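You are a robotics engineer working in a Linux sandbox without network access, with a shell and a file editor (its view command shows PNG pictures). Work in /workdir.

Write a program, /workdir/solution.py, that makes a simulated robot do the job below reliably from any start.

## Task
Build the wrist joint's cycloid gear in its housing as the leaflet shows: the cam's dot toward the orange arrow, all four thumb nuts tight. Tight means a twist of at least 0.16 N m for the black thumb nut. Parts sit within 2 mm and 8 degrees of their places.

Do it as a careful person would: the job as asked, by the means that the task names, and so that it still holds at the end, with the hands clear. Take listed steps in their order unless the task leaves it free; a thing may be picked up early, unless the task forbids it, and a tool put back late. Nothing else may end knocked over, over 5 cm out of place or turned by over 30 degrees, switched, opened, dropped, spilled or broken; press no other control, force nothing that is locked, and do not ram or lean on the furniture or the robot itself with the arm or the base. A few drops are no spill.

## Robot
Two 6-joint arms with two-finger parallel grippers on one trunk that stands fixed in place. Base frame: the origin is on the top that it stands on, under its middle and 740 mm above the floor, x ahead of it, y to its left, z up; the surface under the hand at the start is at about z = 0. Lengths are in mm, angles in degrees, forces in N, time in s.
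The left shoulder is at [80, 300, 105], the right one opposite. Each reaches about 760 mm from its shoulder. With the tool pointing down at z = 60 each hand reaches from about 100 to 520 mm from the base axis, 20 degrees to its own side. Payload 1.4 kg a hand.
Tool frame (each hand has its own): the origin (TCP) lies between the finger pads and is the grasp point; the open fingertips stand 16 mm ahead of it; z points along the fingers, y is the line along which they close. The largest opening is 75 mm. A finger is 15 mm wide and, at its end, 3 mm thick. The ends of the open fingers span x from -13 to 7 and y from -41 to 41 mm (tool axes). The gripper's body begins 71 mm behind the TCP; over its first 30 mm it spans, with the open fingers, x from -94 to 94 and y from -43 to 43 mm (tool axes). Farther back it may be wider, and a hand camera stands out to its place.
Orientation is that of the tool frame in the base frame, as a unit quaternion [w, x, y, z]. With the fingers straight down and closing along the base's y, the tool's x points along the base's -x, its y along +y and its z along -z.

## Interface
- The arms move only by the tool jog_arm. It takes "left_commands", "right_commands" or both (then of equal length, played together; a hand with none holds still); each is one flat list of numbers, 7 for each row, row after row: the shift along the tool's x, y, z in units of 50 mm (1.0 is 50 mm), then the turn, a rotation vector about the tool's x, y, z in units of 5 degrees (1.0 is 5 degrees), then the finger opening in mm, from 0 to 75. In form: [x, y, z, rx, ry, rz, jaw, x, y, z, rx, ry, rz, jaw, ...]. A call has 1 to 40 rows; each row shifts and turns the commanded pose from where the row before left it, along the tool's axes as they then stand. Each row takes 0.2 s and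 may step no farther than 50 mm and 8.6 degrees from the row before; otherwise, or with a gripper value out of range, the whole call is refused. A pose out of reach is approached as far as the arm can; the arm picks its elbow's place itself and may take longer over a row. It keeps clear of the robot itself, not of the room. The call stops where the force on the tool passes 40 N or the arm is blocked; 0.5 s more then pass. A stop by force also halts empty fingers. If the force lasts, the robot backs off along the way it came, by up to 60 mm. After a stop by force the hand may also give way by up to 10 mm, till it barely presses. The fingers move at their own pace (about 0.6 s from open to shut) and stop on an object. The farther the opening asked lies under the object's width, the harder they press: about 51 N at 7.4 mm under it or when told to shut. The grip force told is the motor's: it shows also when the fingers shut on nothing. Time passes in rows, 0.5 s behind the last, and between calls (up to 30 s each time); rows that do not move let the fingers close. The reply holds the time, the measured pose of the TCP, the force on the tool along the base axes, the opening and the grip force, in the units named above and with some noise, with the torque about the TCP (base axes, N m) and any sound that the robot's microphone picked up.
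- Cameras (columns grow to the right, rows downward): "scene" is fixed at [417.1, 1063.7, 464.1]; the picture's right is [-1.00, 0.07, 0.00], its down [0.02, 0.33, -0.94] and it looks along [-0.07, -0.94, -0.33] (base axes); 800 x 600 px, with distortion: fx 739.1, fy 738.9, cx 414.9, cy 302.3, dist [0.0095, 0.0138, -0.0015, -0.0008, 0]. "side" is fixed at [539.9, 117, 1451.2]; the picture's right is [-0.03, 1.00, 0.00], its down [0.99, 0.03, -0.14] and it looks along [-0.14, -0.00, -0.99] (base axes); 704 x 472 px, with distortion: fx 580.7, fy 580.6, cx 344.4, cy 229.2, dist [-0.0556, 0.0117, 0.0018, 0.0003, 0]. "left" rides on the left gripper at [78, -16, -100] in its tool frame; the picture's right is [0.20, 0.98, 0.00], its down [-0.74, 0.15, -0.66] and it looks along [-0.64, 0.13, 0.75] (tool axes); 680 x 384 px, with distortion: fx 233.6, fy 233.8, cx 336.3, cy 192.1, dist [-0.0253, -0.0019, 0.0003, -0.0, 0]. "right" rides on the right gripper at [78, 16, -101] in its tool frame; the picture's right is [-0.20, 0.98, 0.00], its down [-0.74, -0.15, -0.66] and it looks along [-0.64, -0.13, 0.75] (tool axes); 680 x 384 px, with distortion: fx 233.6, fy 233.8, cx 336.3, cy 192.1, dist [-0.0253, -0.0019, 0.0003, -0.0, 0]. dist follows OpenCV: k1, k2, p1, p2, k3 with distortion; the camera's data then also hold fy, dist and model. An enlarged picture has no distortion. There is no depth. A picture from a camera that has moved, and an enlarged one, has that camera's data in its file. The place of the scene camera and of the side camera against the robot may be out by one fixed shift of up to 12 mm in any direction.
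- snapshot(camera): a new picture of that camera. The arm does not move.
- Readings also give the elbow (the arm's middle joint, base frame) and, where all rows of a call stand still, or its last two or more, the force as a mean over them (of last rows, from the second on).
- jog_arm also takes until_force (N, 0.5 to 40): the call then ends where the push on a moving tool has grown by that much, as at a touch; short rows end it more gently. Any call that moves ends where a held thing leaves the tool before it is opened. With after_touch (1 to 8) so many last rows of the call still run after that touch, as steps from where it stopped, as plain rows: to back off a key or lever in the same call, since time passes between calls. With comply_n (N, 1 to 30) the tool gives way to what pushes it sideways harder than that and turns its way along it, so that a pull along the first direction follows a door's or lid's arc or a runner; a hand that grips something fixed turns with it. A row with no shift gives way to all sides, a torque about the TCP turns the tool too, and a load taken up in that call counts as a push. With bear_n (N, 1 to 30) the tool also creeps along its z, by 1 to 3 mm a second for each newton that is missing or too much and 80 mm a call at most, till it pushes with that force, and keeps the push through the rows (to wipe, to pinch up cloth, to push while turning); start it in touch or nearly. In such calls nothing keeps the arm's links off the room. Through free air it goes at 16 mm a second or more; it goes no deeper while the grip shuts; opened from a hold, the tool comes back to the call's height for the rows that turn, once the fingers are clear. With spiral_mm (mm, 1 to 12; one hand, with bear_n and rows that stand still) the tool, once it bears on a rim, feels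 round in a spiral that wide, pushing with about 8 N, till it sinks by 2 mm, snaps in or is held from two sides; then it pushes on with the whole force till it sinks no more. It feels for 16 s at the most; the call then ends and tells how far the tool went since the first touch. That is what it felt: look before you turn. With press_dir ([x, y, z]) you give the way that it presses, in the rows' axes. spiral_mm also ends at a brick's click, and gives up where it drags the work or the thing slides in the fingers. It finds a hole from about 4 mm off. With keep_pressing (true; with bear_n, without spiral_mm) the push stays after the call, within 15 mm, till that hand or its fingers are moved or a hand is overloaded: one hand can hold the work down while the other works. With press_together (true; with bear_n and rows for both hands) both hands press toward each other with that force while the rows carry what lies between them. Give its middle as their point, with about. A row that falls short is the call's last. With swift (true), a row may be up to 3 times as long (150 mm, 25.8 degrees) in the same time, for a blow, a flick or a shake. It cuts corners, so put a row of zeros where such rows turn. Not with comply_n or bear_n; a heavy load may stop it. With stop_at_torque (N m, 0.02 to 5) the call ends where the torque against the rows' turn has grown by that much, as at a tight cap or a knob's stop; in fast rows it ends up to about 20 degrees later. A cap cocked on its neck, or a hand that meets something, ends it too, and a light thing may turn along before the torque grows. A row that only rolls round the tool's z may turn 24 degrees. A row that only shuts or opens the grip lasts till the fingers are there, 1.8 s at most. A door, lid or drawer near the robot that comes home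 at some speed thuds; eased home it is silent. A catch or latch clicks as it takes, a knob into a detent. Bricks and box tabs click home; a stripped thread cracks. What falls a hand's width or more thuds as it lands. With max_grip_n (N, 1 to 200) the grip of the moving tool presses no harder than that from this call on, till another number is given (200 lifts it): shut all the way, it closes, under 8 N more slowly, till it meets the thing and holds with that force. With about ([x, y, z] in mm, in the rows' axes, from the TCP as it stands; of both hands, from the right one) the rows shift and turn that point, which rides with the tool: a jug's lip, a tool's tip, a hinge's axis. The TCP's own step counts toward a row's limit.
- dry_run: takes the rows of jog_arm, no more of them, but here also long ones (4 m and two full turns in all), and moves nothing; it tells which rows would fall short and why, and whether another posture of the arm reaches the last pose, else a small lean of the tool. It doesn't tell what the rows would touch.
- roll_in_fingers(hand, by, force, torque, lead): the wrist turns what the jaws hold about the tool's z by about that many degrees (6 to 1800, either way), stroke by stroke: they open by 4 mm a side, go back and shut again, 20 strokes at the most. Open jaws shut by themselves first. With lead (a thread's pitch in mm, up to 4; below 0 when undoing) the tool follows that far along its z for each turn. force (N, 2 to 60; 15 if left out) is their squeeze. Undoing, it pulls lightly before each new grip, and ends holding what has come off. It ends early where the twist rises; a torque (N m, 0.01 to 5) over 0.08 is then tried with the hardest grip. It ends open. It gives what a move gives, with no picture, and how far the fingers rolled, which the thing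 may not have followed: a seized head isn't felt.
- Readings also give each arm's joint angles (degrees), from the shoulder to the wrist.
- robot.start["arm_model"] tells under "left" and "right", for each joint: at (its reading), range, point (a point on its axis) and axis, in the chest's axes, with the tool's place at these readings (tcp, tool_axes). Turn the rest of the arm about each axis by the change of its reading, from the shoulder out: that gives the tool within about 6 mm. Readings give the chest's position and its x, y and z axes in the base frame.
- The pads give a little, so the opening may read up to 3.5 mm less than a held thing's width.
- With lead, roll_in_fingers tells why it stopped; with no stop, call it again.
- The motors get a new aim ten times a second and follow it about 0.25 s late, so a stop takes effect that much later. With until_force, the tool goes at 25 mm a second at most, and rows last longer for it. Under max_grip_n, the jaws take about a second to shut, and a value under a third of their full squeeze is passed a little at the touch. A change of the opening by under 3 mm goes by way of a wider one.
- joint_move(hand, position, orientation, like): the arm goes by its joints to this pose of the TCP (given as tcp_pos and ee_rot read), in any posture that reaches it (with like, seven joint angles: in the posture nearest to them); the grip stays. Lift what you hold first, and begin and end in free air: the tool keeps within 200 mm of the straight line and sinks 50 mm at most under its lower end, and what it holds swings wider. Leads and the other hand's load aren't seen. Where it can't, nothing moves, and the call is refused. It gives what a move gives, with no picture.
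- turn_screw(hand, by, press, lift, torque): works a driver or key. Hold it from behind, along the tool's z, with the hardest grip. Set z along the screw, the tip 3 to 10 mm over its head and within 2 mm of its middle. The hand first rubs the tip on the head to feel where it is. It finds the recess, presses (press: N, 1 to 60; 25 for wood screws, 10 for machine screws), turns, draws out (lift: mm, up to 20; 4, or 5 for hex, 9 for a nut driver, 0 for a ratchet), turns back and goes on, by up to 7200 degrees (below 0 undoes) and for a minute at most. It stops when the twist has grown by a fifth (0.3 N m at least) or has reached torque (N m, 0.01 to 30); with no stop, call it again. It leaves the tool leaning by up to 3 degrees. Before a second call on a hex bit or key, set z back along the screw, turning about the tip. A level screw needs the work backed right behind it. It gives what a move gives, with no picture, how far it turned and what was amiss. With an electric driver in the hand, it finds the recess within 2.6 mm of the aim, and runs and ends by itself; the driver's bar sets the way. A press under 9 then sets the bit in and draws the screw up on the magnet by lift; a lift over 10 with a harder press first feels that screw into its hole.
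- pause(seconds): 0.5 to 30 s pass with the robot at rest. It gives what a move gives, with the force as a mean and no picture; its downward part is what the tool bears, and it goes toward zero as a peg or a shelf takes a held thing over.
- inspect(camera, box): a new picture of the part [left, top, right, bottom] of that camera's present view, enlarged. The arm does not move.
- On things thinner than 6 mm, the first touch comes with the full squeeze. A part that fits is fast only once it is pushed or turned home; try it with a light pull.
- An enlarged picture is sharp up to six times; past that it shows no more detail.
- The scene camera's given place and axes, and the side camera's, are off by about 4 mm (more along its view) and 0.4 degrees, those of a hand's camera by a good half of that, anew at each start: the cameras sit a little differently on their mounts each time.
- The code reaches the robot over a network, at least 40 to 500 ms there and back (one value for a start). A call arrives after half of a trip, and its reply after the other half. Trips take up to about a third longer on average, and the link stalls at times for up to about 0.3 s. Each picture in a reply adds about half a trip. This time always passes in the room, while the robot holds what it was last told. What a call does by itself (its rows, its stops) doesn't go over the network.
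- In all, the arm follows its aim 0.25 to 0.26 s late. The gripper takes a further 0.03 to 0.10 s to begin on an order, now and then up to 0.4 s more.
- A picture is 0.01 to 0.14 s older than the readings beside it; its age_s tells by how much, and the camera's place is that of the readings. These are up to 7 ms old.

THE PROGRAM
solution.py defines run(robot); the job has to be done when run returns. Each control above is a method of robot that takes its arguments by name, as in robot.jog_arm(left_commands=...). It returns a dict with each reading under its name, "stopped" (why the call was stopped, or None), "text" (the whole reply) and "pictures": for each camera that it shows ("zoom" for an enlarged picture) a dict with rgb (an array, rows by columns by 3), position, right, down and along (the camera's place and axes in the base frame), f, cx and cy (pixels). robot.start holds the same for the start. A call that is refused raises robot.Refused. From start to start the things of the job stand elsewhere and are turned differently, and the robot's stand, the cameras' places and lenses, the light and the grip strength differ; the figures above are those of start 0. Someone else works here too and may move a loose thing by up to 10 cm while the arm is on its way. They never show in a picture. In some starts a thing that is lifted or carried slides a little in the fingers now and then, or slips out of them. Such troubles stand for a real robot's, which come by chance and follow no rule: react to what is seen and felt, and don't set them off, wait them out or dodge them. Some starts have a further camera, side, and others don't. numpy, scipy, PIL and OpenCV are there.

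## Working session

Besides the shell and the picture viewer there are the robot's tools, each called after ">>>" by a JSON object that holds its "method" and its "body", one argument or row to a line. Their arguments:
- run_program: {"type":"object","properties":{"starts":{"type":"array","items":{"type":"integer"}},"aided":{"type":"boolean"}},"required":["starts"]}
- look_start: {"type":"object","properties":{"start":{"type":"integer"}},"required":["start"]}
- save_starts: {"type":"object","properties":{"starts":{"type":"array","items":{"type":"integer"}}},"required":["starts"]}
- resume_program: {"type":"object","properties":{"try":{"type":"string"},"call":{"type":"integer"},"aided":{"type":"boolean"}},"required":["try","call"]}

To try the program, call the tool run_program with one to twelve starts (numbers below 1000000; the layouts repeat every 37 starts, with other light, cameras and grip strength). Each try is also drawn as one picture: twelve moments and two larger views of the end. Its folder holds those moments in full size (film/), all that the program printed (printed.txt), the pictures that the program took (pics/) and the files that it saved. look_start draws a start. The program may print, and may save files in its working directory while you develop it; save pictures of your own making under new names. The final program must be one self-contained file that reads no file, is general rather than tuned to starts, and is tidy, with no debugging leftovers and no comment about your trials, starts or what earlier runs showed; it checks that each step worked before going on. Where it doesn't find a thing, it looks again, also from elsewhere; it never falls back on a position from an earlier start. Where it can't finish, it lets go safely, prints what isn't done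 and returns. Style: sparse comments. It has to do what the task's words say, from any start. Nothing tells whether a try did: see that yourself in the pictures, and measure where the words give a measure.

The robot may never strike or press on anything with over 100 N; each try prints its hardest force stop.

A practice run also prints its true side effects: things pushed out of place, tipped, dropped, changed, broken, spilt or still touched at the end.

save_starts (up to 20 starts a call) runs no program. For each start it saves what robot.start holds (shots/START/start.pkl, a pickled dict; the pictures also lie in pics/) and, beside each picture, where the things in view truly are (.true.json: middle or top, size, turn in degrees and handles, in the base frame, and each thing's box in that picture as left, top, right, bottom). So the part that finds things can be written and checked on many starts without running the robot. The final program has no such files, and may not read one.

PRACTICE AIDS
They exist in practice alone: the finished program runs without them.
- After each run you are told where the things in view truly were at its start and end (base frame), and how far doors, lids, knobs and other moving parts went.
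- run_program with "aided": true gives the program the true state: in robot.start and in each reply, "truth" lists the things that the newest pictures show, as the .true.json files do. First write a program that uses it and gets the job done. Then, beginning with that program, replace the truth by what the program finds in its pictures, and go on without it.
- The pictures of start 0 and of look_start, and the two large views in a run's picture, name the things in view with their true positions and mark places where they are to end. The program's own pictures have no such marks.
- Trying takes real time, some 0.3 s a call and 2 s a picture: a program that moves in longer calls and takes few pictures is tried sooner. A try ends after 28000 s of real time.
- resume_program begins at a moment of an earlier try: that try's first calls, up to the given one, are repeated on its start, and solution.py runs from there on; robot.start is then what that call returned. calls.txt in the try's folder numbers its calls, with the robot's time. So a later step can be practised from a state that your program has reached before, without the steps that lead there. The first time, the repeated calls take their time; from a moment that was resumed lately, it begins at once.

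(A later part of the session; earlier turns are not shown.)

```bash
cd /workdir; cat mod/80_hands.py mod/90_job.py
```

```text
# ---------------------------------------------------------------- taking up and putting down

def turned_like(pose, model, kind):
    """Of the poses that a part's symmetry makes the same, the one turned most like the model."""
    if kind in (ROLLER, BEARING) and pose[:3, 2] @ model[:3, 2] < 0:
        pose = pose @ shift(z=kind.height) @ spin(0, np.pi)
    turn = yaw_of(inv(pose) @ model)
    return pose @ spin(2, turn - wrap(turn, 2 * np.pi / kind.folds) if kind.folds else turn)


class Handler(Planner):
    def sight(self, arm, thing, tool):
        """Comes to a pose over a part and measures it; None if it is no longer where it was."""
        kind, room = thing.kind, self.room
        points = cage(thing.pose, kind.radius * 0.65, kind.height)
        screens = room.screens(arm, thing, near=points[0])
        q, looker = self.vantage(arm, tool, points, screens, 0.9), arm
        by_housing = norm(thing.middle() - room.housing[:3, 3]) < 150
        blind = by_housing and self.in_view(arm, q[None], points, arm.jaw, screens).mean() < 0.55
        if blind:
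            looker = self.take_outlook(points, screens)
        else:
            self.go(arm, q)
        self.notice(looker)
        if thing not in room.things:
            return None
        pose = self.measure(looker, thing)
        if pose is None:
            self.lose(thing)
            return None
        if blind:
            correction = room.housing @ inv(self.look_at_housing(looker, room.housing))
            pose = correction @ pose
            ray = kind.middle(pose) - (correction @ looker.camera())[:3, 3]
            pose = shift(*-ray * thing.on_table() * kind.lowest(pose) / ray[2]) @ pose
        moved = step_of(inv(footing(kind, thing.pose)) @ footing(kind, pose))
        log("sight", kind.name, arm.name, "blind" * int(blind), "q", arm.q / DEG, "moved", moved / [DEG, DEG, DEG, 1, 1, 1], "lag", (arm.aimed() - arm.q) / DEG)  #dev
        thing.pose = shift(z=-kind.lowest(pose) * thing.on_table()) @ pose
        if norm(moved[3:5]) + 50 * norm(moved[:3]) > 14:
            return None
        if abs(arm.aimed() - arm.joints(tool)).max() > DEG:
            self.go(arm, arm.joints(tool), 15.0 if blind else 10.0)
        return self.look_at_housing(arm, room.housing) @ inv(room.housing) @ pose if blind else pose

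    def measure(self, arm, thing):
        """The pose in which a loose part shows from here, on the table or astray on the housing; None if not there."""
        kind = thing.kind
        if thing.on_table():
            pose = self.identify(arm, [kind], thing.middle(), 12, thing)[1]
            if pose is None:
                return None
            floor = kind.lowest(pose)
            return turned_like(shift(z=np.clip(floor, -4, 4) - floor) @ pose, thing.pose, kind)
        others = self.room.screens(arm, thing)
        picture = arm.zoom(cage(thing.pose, kind.radius + 9, kind.height))
        guesses = scan(picture, kind.shape, tilted(thing.pose, 6 * DEG), 6, others, size=130)[:5]
        fit = best_fit(picture, kind.shape, guesses, [0.1, 0.1, 0.1, 2, 2, 2], 1.5, others, thing.pose)
        log("  astray", kind.name, fit.quality, fit.count, show("astray", picture, (kind.shape, fit.pose, others)))  #dev
        return turned_like(fit.pose, thing.pose, kind) if fit.quality > 0.6 else None

    def pick(self, plan):
        """Takes up a part; False if things do not stand as the plan took them to."""
        arm, thing, kind = plan.arm, plan.thing, plan.thing.kind
        on_table = thing.on_table()

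        def above(tool, distance):
            return backed_off(tool, distance) if on_table else shift(z=distance) @ tool

        arm.jaw = kind.width + plan.spare
        pose = self.sight(arm, thing, above(footing(kind, thing.pose) @ plan.grasp, HOVER))
        if pose is None:
            return False
        goal = footing(kind, pose) @ plan.grasp
        on_map = arm.joints(footing(kind, thing.pose) @ plan.grasp)
        if np.isnan(arm.joints(goal) + on_map).any() or self.room.clearance(arm, on_map, arm.jaw) < 0:
            return False
        arm.steer(above(goal, 16))
        if plan.spare < SPARE_OPENING or arm.strain(on_map) > 0.3:
            for distance in (16, 3):
                arm.settle(above(goal, distance), 1.0)
                seen = self.measure(arm, thing)
                if seen is not None and norm(step_of(inv(pose) @ seen)[:3]) < 15 * DEG:
                    log("  again", (seen - pose)[:3, 3])  #dev
                    pose, goal = seen, footing(kind, seen) @ plan.grasp
                arm.nudge(above(goal, 3))
        else:
            arm.steer(above(goal, 3))
        arm.settle(goal)
        log("  at", (inv(goal) @ arm.tool())[:3, 3], "lag", (arm.aimed() - arm.q) / DEG)  #dev
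        arm.grip((min(kind.width, kind.height) if plan.rough else kind.width) - 8)
        log("  width", arm.width, (inv(goal) @ arm.tool())[:3, 3])  #dev
        if not arm.holds() or arm.width > kind.width + (8 if plan.rough else 3):
            arm.grip(max(kind.width, arm.width) + plan.spare)
            arm.steer(above(goal, HOVER))
            return False
        arm.load, arm.hold = thing, inv(arm.tool()) @ pose
        arm.hold = shift(y=-kind.waist(arm.hold)[1]) @ arm.hold
        arm.first_hold = None if plan.rough else arm.hold
        arm.steer(above(goal, 20))
        arm.nudge(above(goal, HOVER))
        self.study_hold(arm)
        return True

    def study_hold(self, arm):
        """Measures how the part sits in the fingers."""
        kind, expected = arm.load.kind, arm.held_pose()
        if not arm.holds():
            raise Trouble(f"the {kind.name} has left the fingers")
        if arm.first_hold is None:
            return
        picture = arm.zoom(cage(expected, kind.radius + 5, kind.height))
        closing = np.outer(arm.hold[1, :3], arm.hold[1, :3])
        pivot = apply(inv(arm.hold), [0, 0, 11])
        lever = np.block([[np.eye(3), np.zeros((3, 3))], [np.cross(pivot, np.eye(3)).T, np.eye(3)]])

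        def doubt(size):
            turns = (0.3 * DEG) ** 2 * np.eye(3) + (size * DEG) ** 2 * (closing + np.diag([0, 0, 1.5]))
            shifts = size ** 2 * (np.eye(3) - closing) + 0.4 ** 2 * closing
            return lever @ block_diag(turns, shifts) @ lever.T

        others = self.room.screens(arm, arm.load, near=expected[:3, 3])
        guesses = scan(picture, kind.shape, [expected], 2.5, others, size=160) + [(0, expected)]
        fit = best_fit(picture, kind.shape, guesses, doubt(1.2), 1.0, others, arm.tool() @ arm.first_hold)
        if fit.count < 35:
            return
        if fit.quality < 0.8:
            about = arm.tool() @ shift(z=11)
            poses = [about @ spin(1, tilt * DEG) @ inv(about) @ expected @ spin(2, yaw * DEG)
                     for tilt in range(-30, 31, 5) for yaw in ((0, -6, 6) if kind.folds else (0,))]
            guesses = scan(picture, kind.shape, poses, 9, others, size=120)[:6]
            other = best_fit(picture, kind.shape, guesses, doubt(5), 2.0, others)
            if other.quality > max(0.7, fit.quality + 0.08):
                fit, arm.first_hold = other, inv(arm.tool()) @ other.pose
                log("  SLID", step_of(inv(expected) @ other.pose) / [DEG, DEG, DEG, 1, 1, 1])  #dev
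        log("  hold", kind.name, fit.quality, fit.count, (inv(arm.tool()) @ fit.pose - arm.first_hold)[:3, 3], step_of(inv(arm.tool() @ arm.first_hold) @ fit.pose)[:3] / DEG, show("hold", picture, (kind.shape, fit.pose, others)))  #dev
        if fit.quality > 0.6:
            arm.hold = inv(arm.tool()) @ fit.pose

    def let_go(self, arm, pose, spare):
        thing = arm.load
        thing.pose, arm.load = pose, None
        arm.grip(thing.kind.width + spare)

    def put_down(self, arm):
        """Puts the held part on a free place of the table, as upright as the arm can."""
        thing, kind = arm.load, arm.load.kind
        self.notice(arm)
        axis = arm.hold[:3, 2]
        pitches = wrap(np.arctan2(-axis[0], -axis[2]) + np.arange(0, 360, 4) * DEG)
        tools = spin(1, np.pi - pitches[abs(pitches - 6 * DEG) < 58 * DEG])
        tilts = tilt_of(tools @ arm.hold)
        middles = (tools @ arm.hold @ shift(z=kind.height / 2))[:, :3, 3]
        tools = shift(-middles[:, 0], -middles[:, 1], -kind.lowest(tools @ arm.hold)) @ tools
        drops = (2.5 - np.min([(tools @ shift(x, 0, 16))[:, 2, 3] for x in (-5.5, 7)], 0)).clip(0)
        tools = np.array([[shift(*spot) @ upright(0, 0, drops, heading * DEG) @ tools for heading in range(0, 360, 20)]
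                          for spot in self.free_spots(arm, thing, 6)])
        if tools.size == 0:
            raise Trouble(f"there is no room for the {kind.name}")
        costs = self.table_effort(arm, tools, kind.width + SPARE_OPENING) + drops / 2 + tilts / (4 * DEG)
        costs += 0.4 * np.arange(len(tools))[:, None, None]
        if not np.isfinite(costs.min()):
            raise Trouble(f"there is no way to put the {kind.name} down")
        goal = tools[np.unravel_index(costs.argmin(), costs.shape)]
        planned = goal @ arm.hold
        self.go(arm, arm.joints(backed_off(goal, HOVER)))
        self.study_hold(arm)
        goal = shift(z=max(0, -kind.lowest(goal @ arm.hold))) @ goal
        arm.steer(backed_off(goal, 12))
        arm.nudge(shift(z=-2) @ goal, 4)
        log("  put", kind.name, planned[:3, 3], tilt_of(planned) / DEG, "off", (arm.tool() - goal)[:3, 3])  #dev
        tilt = min((0, *kind.lies), key=lambda rest: abs(rest * DEG - tilt_of(planned)))
        rest = kind.resting(kind.middle(planned), tilt * DEG, np.arctan2(planned[1, 2], planned[0, 2]))
        self.let_go(arm, rest @ spin(2, yaw_of(inv(rest) @ planned)), SPARE_OPENING)
        thing.moves += 1
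        arm.steer(backed_off(goal, HOVER))

    def plan_pull(self, thing):
        """An arm, a pose that lays its shut fingers on a part's far edge, and a shift that brings the part nearer."""
        kind, room, middle = thing.kind, self.room, thing.middle()
        arm = min(self.arms, key=lambda other: norm(other.foot - middle))
        out = np.arctan2(*(middle - arm.foot)[1::-1])
        points = apply(thing.pose, kind.shape.samples[:, :3])
        points = points[norm(points - middle, axis=1) < 30]
        rolls = (-105, -90, -75, -60, 60, 75, 90, 105)
        heading, pitch, roll, bite = np.array(list(product(range(-48, 49, 4), range(43, 74, 3), rolls, (8, 5)))).T
        edges = points[(points @ np.c_[polar(0.3, out + heading * DEG), np.ones(len(heading))].T).argmax(0)]
        tools = (upright(*edges.T, out + heading * DEG) @ spin(1, np.pi - pitch * DEG) @ upright(0, 0, bite - 16, roll * DEG)
                 @ shift(np.interp(abs(roll), (75, 90, 105), (-6, 0, 7)), np.sign(roll) * (3 + bite / 7)))
        costs = ((pitch - 40) / 10) ** 2 + 8 - bite + abs(abs(roll) - 90) / 15
        room.things.remove(thing)
        costs += self.effort(arm, np.array([shift(z=z) @ tools for z in (-1, 0, 18, HOVER)]), 0)
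        order = np.argsort(costs)[:25]
        solids = [f[:2] for f in room.fixtures()] + [(t.kind.shape, t.pose) for t in room.things]
        best = (np.inf, arm, None, None)
        for length, aside in product((85, 55, 30), range(-45, 46, 15)):
            pull = np.r_[polar(-length, out + aside * DEG), 0]
            way = np.linspace(0, pull, 9)[1:] + np.r_[middle[:2], 3]
            if all(distance_to(shape, apply(inv(pose), way)).min() > kind.radius + 4 for shape, pose in solids):
                path = np.array([shift(*pull * part - UP) @ tools[order] for part in np.linspace(0, 1, 5)])
                total = costs[order] + self.effort(arm, path, 0) + ((aside - heading[order]) / 10) ** 2 - length / 15
                best = min(best, (total.min(), arm, tools[order][total.argmin()], pull), key=lambda option: option[0])
        room.things.append(thing)
        return best[1:] if np.isfinite(best[0]) else None

    def pull_near(self, thing, arm, tool, pull):
        """Draws a part that lies beyond grasp over the table."""
        arm.jaw, hook = 0.0, shift(*-thing.middle()) @ tool
        pose = self.sight(arm, thing, shift(z=HOVER) @ tool)
        if pose is None:
            return
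        for rise in (18, 8):
            goal = shift(*thing.kind.middle(pose) + rise * UP) @ hook
            arm.nudge(goal)
            arm.settle(goal, 1.5)
            seen = self.measure(arm, thing)
            log("  hook", tilt_of(hook) / DEG, None if seen is None else (seen - pose)[:3, 3], arm.q / DEG)  #dev
            pose = pose if seen is None else seen
        tool = shift(*thing.kind.middle(pose)) @ hook
        arm.settle(shift(z=4) @ tool, 1.0)
        parts = np.linspace(0, 1, 1 + round(norm(pull) / (0.75 * thing.kind.radius)))
        path = arm.joints(np.array([shift(*pull * part - 6 * UP) @ tool for part in parts]))
        if np.isnan(path).any():
            raise Trouble(f"the {thing.kind.name} is out of reach")
        path += arm.aimed() - arm.q
        arm.move(path[:1], 4)
        log("  press", (arm.tool() - tool)[:3, 3], arm.force, show("press", arm.zoom(cage(pose, 30, 20))))  #dev
        start = shift(z=-thing.kind.lowest(pose)) @ pose
        for q in path[1:]:
            arm.move([q], 5)
            thing.pose = shift(*(arm.tool() - tool)[:2, 3]) @ start
            seen = self.measure(arm, thing)
            log("  pulled", (arm.tool() - tool)[:3, 3], arm.force, None if seen is None else ((seen - thing.pose)[:3, 3], tilt_of(seen) / DEG))  #dev
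            if seen is not None and norm((thing.kind.middle(seen) - thing.middle())[:2]) > 6:
                thing.pose = shift(z=-thing.kind.lowest(seen)) @ seen
                break
        arm.nudge(shift(z=HOVER) @ arm.tool())
        self.notice(arm)


# ---------------------------------------------------------------- the job

class Builder(Fitter):
    def handle(self, plan, seat):
        thing = plan.thing
        thing.misses += 1
        if self.pick(plan):
            thing.misses = 0
            if not (plan.direct and self.set_in(plan.arm, seat)):
                self.lift(plan.arm)
                self.put_down(plan.arm)
        elif thing.misses > 3 and thing in self.room.things:
            self.lose(thing)

    def work_on(self, kind, seat):
        """Takes one step toward filling a seat."""
        room = self.room
        if self.fallen:
            return self.search_gear(self.fallen.pop())
        self.survey(lambda: room.loose(kind), 10)
        if not room.loose(kind):
            self.dismissed, self.fallen = [], [kind]
            raise Trouble(f"no {kind.name} is to be seen")
        plan = Plan()
        things = sorted(room.loose(kind), key=lambda t: (t.on_table(), norm(t.middle() - room.housing[:3, 3])))
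        for thing in things:
            plan = cheapest(plan, self.plan(thing, seat))
            if plan.cost < 12 or (np.isfinite(plan.cost) and not thing.on_table()):
                break
        log("PLAN", kind.name, seat, plan.cost, plan.direct, plan.spare)  #dev
        if np.isfinite(plan.cost):
            return self.handle(plan, seat)
        for thing in things:
            if min(norm(arm.foot - thing.middle()) for arm in self.arms) > 600:
                pull = self.plan_pull(thing)
                if pull:
                    return self.pull_near(thing, *pull)
            for other in room.loose():
                if other is not thing and norm(other.middle() - thing.middle()) < other.kind.radius + 75:
                    plan = cheapest(plan, self.plan_move(other))
        if not np.isfinite(plan.cost):
            for thing in things:
                self.lose(thing)
            raise Trouble(f"no {kind.name} can be got at")
        self.handle(plan, seat)

    def clear_nuts_from_housing(self):
        """Moves away the nuts that could hardly be got at once the cover is on."""
        room = self.room
        self.survey(lambda: len(room.loose(NUT)) >= len(NUT.seats), 6)
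        for thing in room.loose(NUT):
            if thing in room.things and norm(thing.middle() - room.housing[:3, 3]) < 190:
                room.things.append(Thing(COVER, room.housing @ COVER.seats[0], 0))
                later = self.plan_move(thing).cost
                room.things.pop()
                plan = self.plan_move(thing)
                if later > plan.cost + 3:
                    self.handle(plan, None)

    def lift(self, arm):
        """Raises the hand till it, and what it holds, is clear of things nearby."""
        for rise in (40, 25, 12):
            if self.room.clearance(arm, arm.q, max(arm.jaw, arm.width), arm.cargo())[0] > 8:
                return
            if not np.isnan(arm.joints(shift(z=rise) @ arm.tool())).any():
                arm.nudge(shift(z=rise) @ arm.tool())

    def recover(self):
        """Gets both hands empty and into free air."""
        for arm in self.arms:
            if arm.load:
                with suppress(Trouble):
                    arm.grip(arm.jaw)
                if not arm.holds():
                    thing, arm.load = arm.load, None
                    thing.pose = arm.tool() @ arm.hold
                    self.lose(thing)
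            elif arm.width > arm.jaw + 2:
                arm.grip(arm.width + SPARE_OPENING)
            self.lift(arm)
            if arm.load:
                self.put_down(arm)

    def attempt(self, step):
        """Clears up after any earlier mishap and runs a step; tells whether it went through."""
        try:
            self.recover()
            step()
            return True
        except Trouble as trouble:
            print(f"Mishap: {trouble}.")
            log("TROUBLE", trouble)  #dev
            return False

    def persist(self, step, done, tries):
        for _ in range(tries):
            if done():
                return
            self.attempt(step)
        if not done():
            raise Trouble("it did not work in several tries")

    def fill(self, kind):
        for seat in range(len(kind.seats)):
            self.persist(lambda: self.work_on(kind, seat), lambda: any(t.seat == seat for t in self.room.built(kind)), 24)

    def build(self):
        self.survey(lambda: not self.missing(), 14)
        _save(self, "survey")  #dev
        for kind in KINDS:
            if kind is COVER:
                self.attempt(self.clear_nuts_from_housing)
            self.fill(kind)
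            _save(self, kind.name.split()[-1])  #dev
        for nut in self.room.built(NUT):
            self.persist(lambda: self.tighten(nut), lambda: nut.tight, 4)

    def stand_back(self):
        for arm in self.arms:
            self.go(arm, arm.rest)

    def undone(self):
        left = [f"{len(kind.seats) - len(self.room.built(kind))} x {kind.name} not set in"
                for kind in KINDS if len(self.room.built(kind)) < len(kind.seats)]
        loose = len(NUT.seats) - sum(nut.tight for nut in self.room.built(NUT))
        return left + [f"{loose} x thumb nut not tight"] * bool(loose)


def run(robot):
    builder = Builder(robot)
    try:
        builder.set_up()
        builder.build()
    except Trouble as trouble:
        print(f"Stopping: {trouble}.")
    any(builder.attempt(builder.stand_back) for _ in range(3))
    print("Not done: " + ", ".join(builder.undone()) + "." if builder.undone() else "The gear is built.")
```

```bash
cd /workdir; for s in 49 55; do echo == $s; grep -v "^ *[0-9.]* *[0-9]*     " runs/023_start$s/log.txt | tail -70 | cut -c1-230; done
```

```text
== 49
1340.3  303   ident thumb nut 0 0.2 66 [471.46 -11.21  -0.01] -0.0 507
1340.3  304   ident thumb nut 46 0.27 64 [483.23   4.79   4.39] -120.04 508
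1340.3  304   ident thumb nut 90 0.2 82 [474.46   2.84  11.31] -42.37 509
1340.3  304   ident thumb nut 180 0.17 93 [461.54 -27.27  15.12] 0.0 510
1340.3  304 blob black [476.44 -37.17   7.5 ] None
1340.3  304 survey right [  2.27  28.81  64.22  52.76  -1.72 -86.68] ['thumb nut']
1347.0  305   ident thumb nut 0 0.95 80 [ 767.22 -185.43    3.65] 0.0 511
1347.0  305 blob black [ 778.45 -185.09    7.5 ] thumb nut
1347.0  305 survey right [  5.65  19.69  69.69  63.92  10.95 -90.53] []
1347.0  306 PLAN thumb nut 3 inf False 10.0
1354.5  307   ! stopped in row 17 (right hand): the arm was blocked; the commanded pose is now the measured one
1355.3  307 ANEW [ 0.01 -0.72  1.29 -0.97 -0.06 -0.01]
1355.3  307 TROUBLE the right arm was stopped: stopped in row 17 (right hand): the arm was blocked; the commanded pose is now the measured one
1355.3  308 PLAN thumb nut 3 inf False 10.0
1358.5  309   ident thumb nut 0 1.0 84 [ 776.02 -185.61    3.86] -0.0 512
1358.5  309 sight thumb nut right  q [  7.3   73.21  35.51  12.69 -21.93 -99.71] moved [ 0.    0.    0.    8.8  -0.17  3.86] lag [ 0.08  0.29 -0.05  0.29  0.05 -0.2 ]
1365.3  310   ident thumb nut 0 0.52 92 [ 799.57 -177.56    0.26] 0.0 513
1365.3  310   ident thumb nut 46 0.52 64 [ 795.72 -174.2     4.35] -79.55 514
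1365.3  310   ident thumb nut 90 0.67 67 [ 800.44 -165.38   10.36] -75.02 515
1365.3  311   ident thumb nut 180 0.4 124 [ 793.15 -182.97   17.05] 0.0 516
1365.3  311   hook 113.0 None [  7.35  83.43  20.24  19.21 -21.83 -99.98]
1372.3  311   ! stopped in row 2 (right hand): the arm was blocked; the commanded pose is now the measured one
1373.2  311 ANEW [-0.16  1.21 -1.32  1.24 -0.12  0.13]
1373.2  311 TROUBLE the right arm was stopped: stopped in row 2 (right hand): the arm was blocked; the commanded pose is now the measured one
1373.2  311 PLAN thumb nut 3 inf False 10.0
1376.8  312 LOST thumb nut [ 776.02 -185.61    0.  ]
1376.8  312   ident thumb nut 0 0.52 90 [ 788.17 -178.98    4.37] 0.0 517
1376.8  313   ident thumb nut 46 0.54 127 [ 792.82 -166.22    4.17] 72.68 518
1376.8  313   ident thumb nut 90 0.6 125 [ 790.53 -186.6    10.77] -31.56 519
1376.8  313   ident thumb nut 180 0.6 124 [ 797.4  -166.17   12.51] 0.0 520
1376.8  313 blob black [ 812.83 -150.72    7.5 ] None
1383.1  314   ident thumb nut 0 0.95 85 [ 769.29 -186.77    4.93] 0.0 521
1383.1  314 blob black [ 778.46 -181.55    7.5 ] thumb nut
1383.1  314 survey right [   8.45   27.33   78.5    58.37    6.19 -103.43] []
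1383.1  314 PLAN thumb nut 3 inf False 10.0
1390.5  316   ident thumb nut 0 0.71 24 [ 678.88 -117.32   -0.35] 0.0 522
1390.5  316 blob black [ 692.61 -138.65    7.5 ] None
1390.5  316   ident thumb nut 0 0.96 83 [ 783.4  -187.28    4.1 ] -0.0 523
1390.5  316 sight thumb nut right  q [  7.48  74.97  31.88  14.59 -21.55 -99.97] moved [ 0.    0.    0.   14.12 -0.51  4.  ] lag [-0.22 -0.3   1.22 -0.43 -0.32  0.06]
1390.5  317 PLAN thumb nut 3 inf False 10.0
1390.5  317 LOST thumb nut [ 783.4  -187.28    0.  ]
1390.5  317 TROUBLE no thumb nut can be got at
1397.9  318   ident thumb nut 0 0.98 87 [ 768.42 -185.01    4.13] -0.0 524
1397.9  318 blob black [ 786.95 -178.45    7.5 ] thumb nut
1397.9  318   ident thumb nut 0 0.0 0 [0. 0. 0.] 0.0 525
1397.9  318 blob black [202.46 157.55   7.5 ] None
1397.9  318 survey right [ 17.83  18.35  84.37  60.82   8.68 -78.89] []
1397.9  318 PLAN thumb nut 3 inf False 10.0
1406.0  320   ident thumb nut 0 0.68 25 [ 677.8  -118.53   -0.08] 0.0 526
1406.0  320 blob black [ 690.13 -138.35    7.5 ] None
1406.0  320   ident thumb nut 0 0.98 83 [ 782.45 -187.27    3.93] -0.0 527
1406.0  320 sight thumb nut right  q [  7.56  74.52  32.46  14.54 -21.68 -99.67] moved [ 0.    0.   -0.   14.03 -2.25  3.93] lag [-0.16 -0.23  1.41 -0.77 -0.21 -0.24]
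1406.0  321 PLAN thumb nut 3 inf False 10.0
1406.0  321 LOST thumb nut [ 782.45 -187.27    0.  ]
1406.0  321 TROUBLE no thumb nut can be got at
1412.7  321   ident thumb nut 0 0.27 93 [ 787.89 -180.48   -0.39] 0.0 528
1412.7  322   ident thumb nut 46 0.35 126 [ 792.47 -173.03    3.84] 32.88 529
1412.7  323   ident thumb nut 90 0.45 64 [ 793.5  -176.87   11.16] -154.99 530
1412.7  323   ident thumb nut 180 0.34 126 [ 788.93 -179.69   14.8 ] 0.0 531
1412.7  323 blob black [ 826.17 -158.9     7.5 ] None
1412.7  323 survey right [ -8.41  15.35  85.41  56.47 -15.02 -89.97] ['thumb nut']
1416.7  323   ident thumb nut 0 0.96 91 [ 771.28 -186.05    3.65] -0.0 532
1416.7  323 blob black [ 779.25 -182.45    7.5 ] thumb nut
1416.7  323 survey right [ -1.61  21.91  75.58  68.44 -12.6  -70.72] []
1416.7  324 PLAN thumb nut 3 inf False 10.0
1423.4  325   ident thumb nut 0 0.67 27 [ 682.5  -116.83    0.  ] -0.0 533
1423.4  325 blob black [ 691.6  -146.29    7.5 ] None
1423.4  325   ident thumb nut 0 0.98 83 [ 781.78 -184.3     4.07] -0.0 534
1423.4  325 sight thumb nut right  q [  7.08  74.25  32.65  14.27 -21.93 -99.67] moved [ 0.    0.    0.   10.5   1.74  4.  ] lag [ 0.11 -0.03  1.18 -0.38 -0.04 -0.28]
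1423.4  325 TROUBLE the right arm cannot reach there
== 55
1222.7  237 PLAN thumb nut 3 13.76 False 10.0
1224.9  237   ident thumb nut 0 0.97 93 [ 734.85 -161.86   -3.57] 0.0 492
1224.9  237 sight thumb nut right  q [10.82 56.98 45.56 23.66 -6.29 -3.53] moved [ 0.    0.    0.    1.16 -3.74 -3.57] lag [-0.05  0.54 -0.56  0.52 -0.18 -0.34]
1228.3  238   ident thumb nut 0 0.93 103 [ 731.41 -161.73   -3.32] -0.0 493
1228.3  238   again [-3.43  0.13  0.24]
1230.8  238   ident thumb nut 0 0.73 106 [ 709.74 -165.84   -1.43] -0.0 494
1230.8  238   ident thumb nut 46 0.64 119 [ 680.44 -174.14    5.68] 9.42 495
1230.8  239   ident thumb nut 90 0.58 126 [ 674.77 -173.53   11.31] -1.67 496
1230.8  239   ident thumb nut 180 0.74 125 [ 748.22 -155.53   15.16] 0.0 497
1230.8  239   again [-21.67  -4.12   1.89]
1236.6  239   at [-3.38 -0.5  -1.82] lag [ 0.2   0.33 -0.23  0.31  0.01  0.06]
1237.7  239   width 15.0 [-3.86 -0.55 -1.69]
1240.4  239 LOST thumb nut [ 734.85 -161.86    0.  ]
1246.9  239   ident thumb nut 0 0.44 62 [484.96 305.73   0.48] -0.0 498
1246.9  240   ident thumb nut 46 0.0 0 [-5.4   0.    2.29] 0.0 499
1246.9  240   ident thumb nut 90 0.45 44 [493.85 310.04  11.5 ] -149.28 500
1246.9  240   ident thumb nut 180 0.55 22 [502.07 323.92  15.  ] 0.0 501
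1246.9  240 blob black [479.57 314.99   7.5 ] None
1246.9  240   ident thumb nut 0 0.44 25 [464.07 278.43   0.15] -0.0 502
1246.9  241   ident thumb nut 46 0.45 29 [461.02 286.58   4.23] -105.81 503
1246.9  241   ident thumb nut 90 0.55 62 [464.62 273.85  11.02] 135.0 504
1246.9  241   ident thumb nut 180 0.38 26 [469.78 280.    14.9 ] 0.0 505
1246.9  241 blob black [451.68 280.9    7.5 ] None
1246.9  241   ident thumb nut 0 0.65 20 [435.68 -42.6   -0.1 ] -0.0 506
1246.9  242   ident thumb nut 46 0.83 23 [451.83 -44.01   4.41] -179.23 507
1246.9  242   ident thumb nut 90 0.87 47 [440.34 -55.04  11.24] 68.6 508
1246.9  243   ident thumb nut 180 0.64 28 [442.81 -51.71  14.93] 0.0 509
1246.9  243 blob black [453.07 -47.21   7.5 ] thumb nut
1246.9  243 survey left [-41.54  13.34  87.19  69.56  -3.66   9.7 ] []
1246.9  243 PLAN thumb nut 3 inf False 10.0
1246.9  243 LOST thumb nut [440.34 -55.04  11.32]
1246.9  243 TROUBLE no thumb nut can be got at
1254.5  244   ident thumb nut 0 0.59 59 [449.17 -48.47  -0.94] 0.0 510
1254.5  244   ident thumb nut 46 0.66 62 [448.65 -55.16   5.39] 99.46 511
1254.5  245   ident thumb nut 90 0.93 88 [444.57 -56.22  12.01] 68.61 512
1254.5  245 blob black [451.12 -40.85   7.5 ] thumb nut
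1254.5  245 survey left [-44.6   16.26  74.3   55.97 -19.94  56.71] []
1254.5  245 PLAN thumb nut 3 inf False 10.0
1254.5  245 LOST thumb nut [444.57 -56.22  11.32]
1254.5  245 TROUBLE no thumb nut can be got at
1259.4  246   ident thumb nut 0 0.62 64 [450.42 -46.06   0.73] -0.0 513
1259.4  246   ident thumb nut 46 0.72 64 [447.61 -57.03   3.11] 80.64 514
1259.4  247   ident thumb nut 90 0.95 87 [446.39 -55.77  12.04] 68.66 515
1259.4  247 blob black [453.53 -42.1    7.5 ] thumb nut
1259.4  247 survey left [-40.06   3.73  86.62  64.34   7.7  107.9 ] []
1259.4  247 PLAN thumb nut 3 inf False 10.0
1259.4  247 LOST thumb nut [446.39 -55.77  11.32]
1259.4  247 TROUBLE no thumb nut can be got at
1270.0  248   ident thumb nut 0 0.94 69 [ 737.74 -157.41    1.51] 0.0 516
1270.0  248 blob black [ 738.79 -154.83    7.5 ] thumb nut
1270.0  248   ident thumb nut 0 0.13 53 [  75.09 -255.62    0.06] 0.0 517
1270.0  248 blob black [  84.75 -238.79    7.5 ] None
1270.0  249   ident thumb nut 0 0.25 67 [  96.47 -343.06   -0.07] 0.0 518
1270.0  249 blob black [  92.08 -364.46    7.5 ] None
1270.0  249 survey right [ 21.71  13.13  73.54  64.04  -4.22 108.47] []
1270.0  249 PLAN thumb nut 3 14.07 False 10.0
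1276.5  250   ident thumb nut 0 0.98 93 [ 734.57 -160.73   -3.22] 0.0 519
1276.5  250 sight thumb nut right  q [13.21 57.25 44.89 24.05  3.17  4.11] moved [ 0.    0.   -0.   -3.17 -3.33 -3.22] lag [-0.1   0.06  0.61 -0.49  0.08 -0.34]
1279.4  250   ident thumb nut 0 0.89 104 [ 731.65 -161.23   -3.41] -0.0 520
1279.4  250   ident thumb nut 46 0.66 64 [ 695.03 -163.52    5.3 ] -167.61 521
1279.4  251   ident thumb nut 90 0.69 131 [ 700.49 -167.43   10.81] 24.82 522
1279.4  251   ident thumb nut 180 0.76 124 [ 734.06 -160.97   16.93] 0.0 523
1279.4  251   again [-2.92 -0.5  -0.19]
1283.7  251   ident thumb nut 0 0.79 107 [ 707.12 -161.07   -1.34] 0.0 524
1283.7  251   ident thumb nut 46 0.5 52 [ 673.45 -168.59    2.98] 162.97 525
1283.7  252   ident thumb nut 90 0.58 122 [ 674.34 -159.09   12.13] -33.77 526
1283.7  252   ident thumb nut 180 0.71 124 [ 751.61 -157.78   14.9 ] 0.0 527
1283.7  252   again [-24.53   0.16   2.07]
1288.4  252   at [-0.07  0.1  -0.06] lag [ 0.22 -0.49  0.51 -0.41  0.11  0.07]
1289.5  252   width 15.0 [ 0.03 -0.1  -0.03]
```

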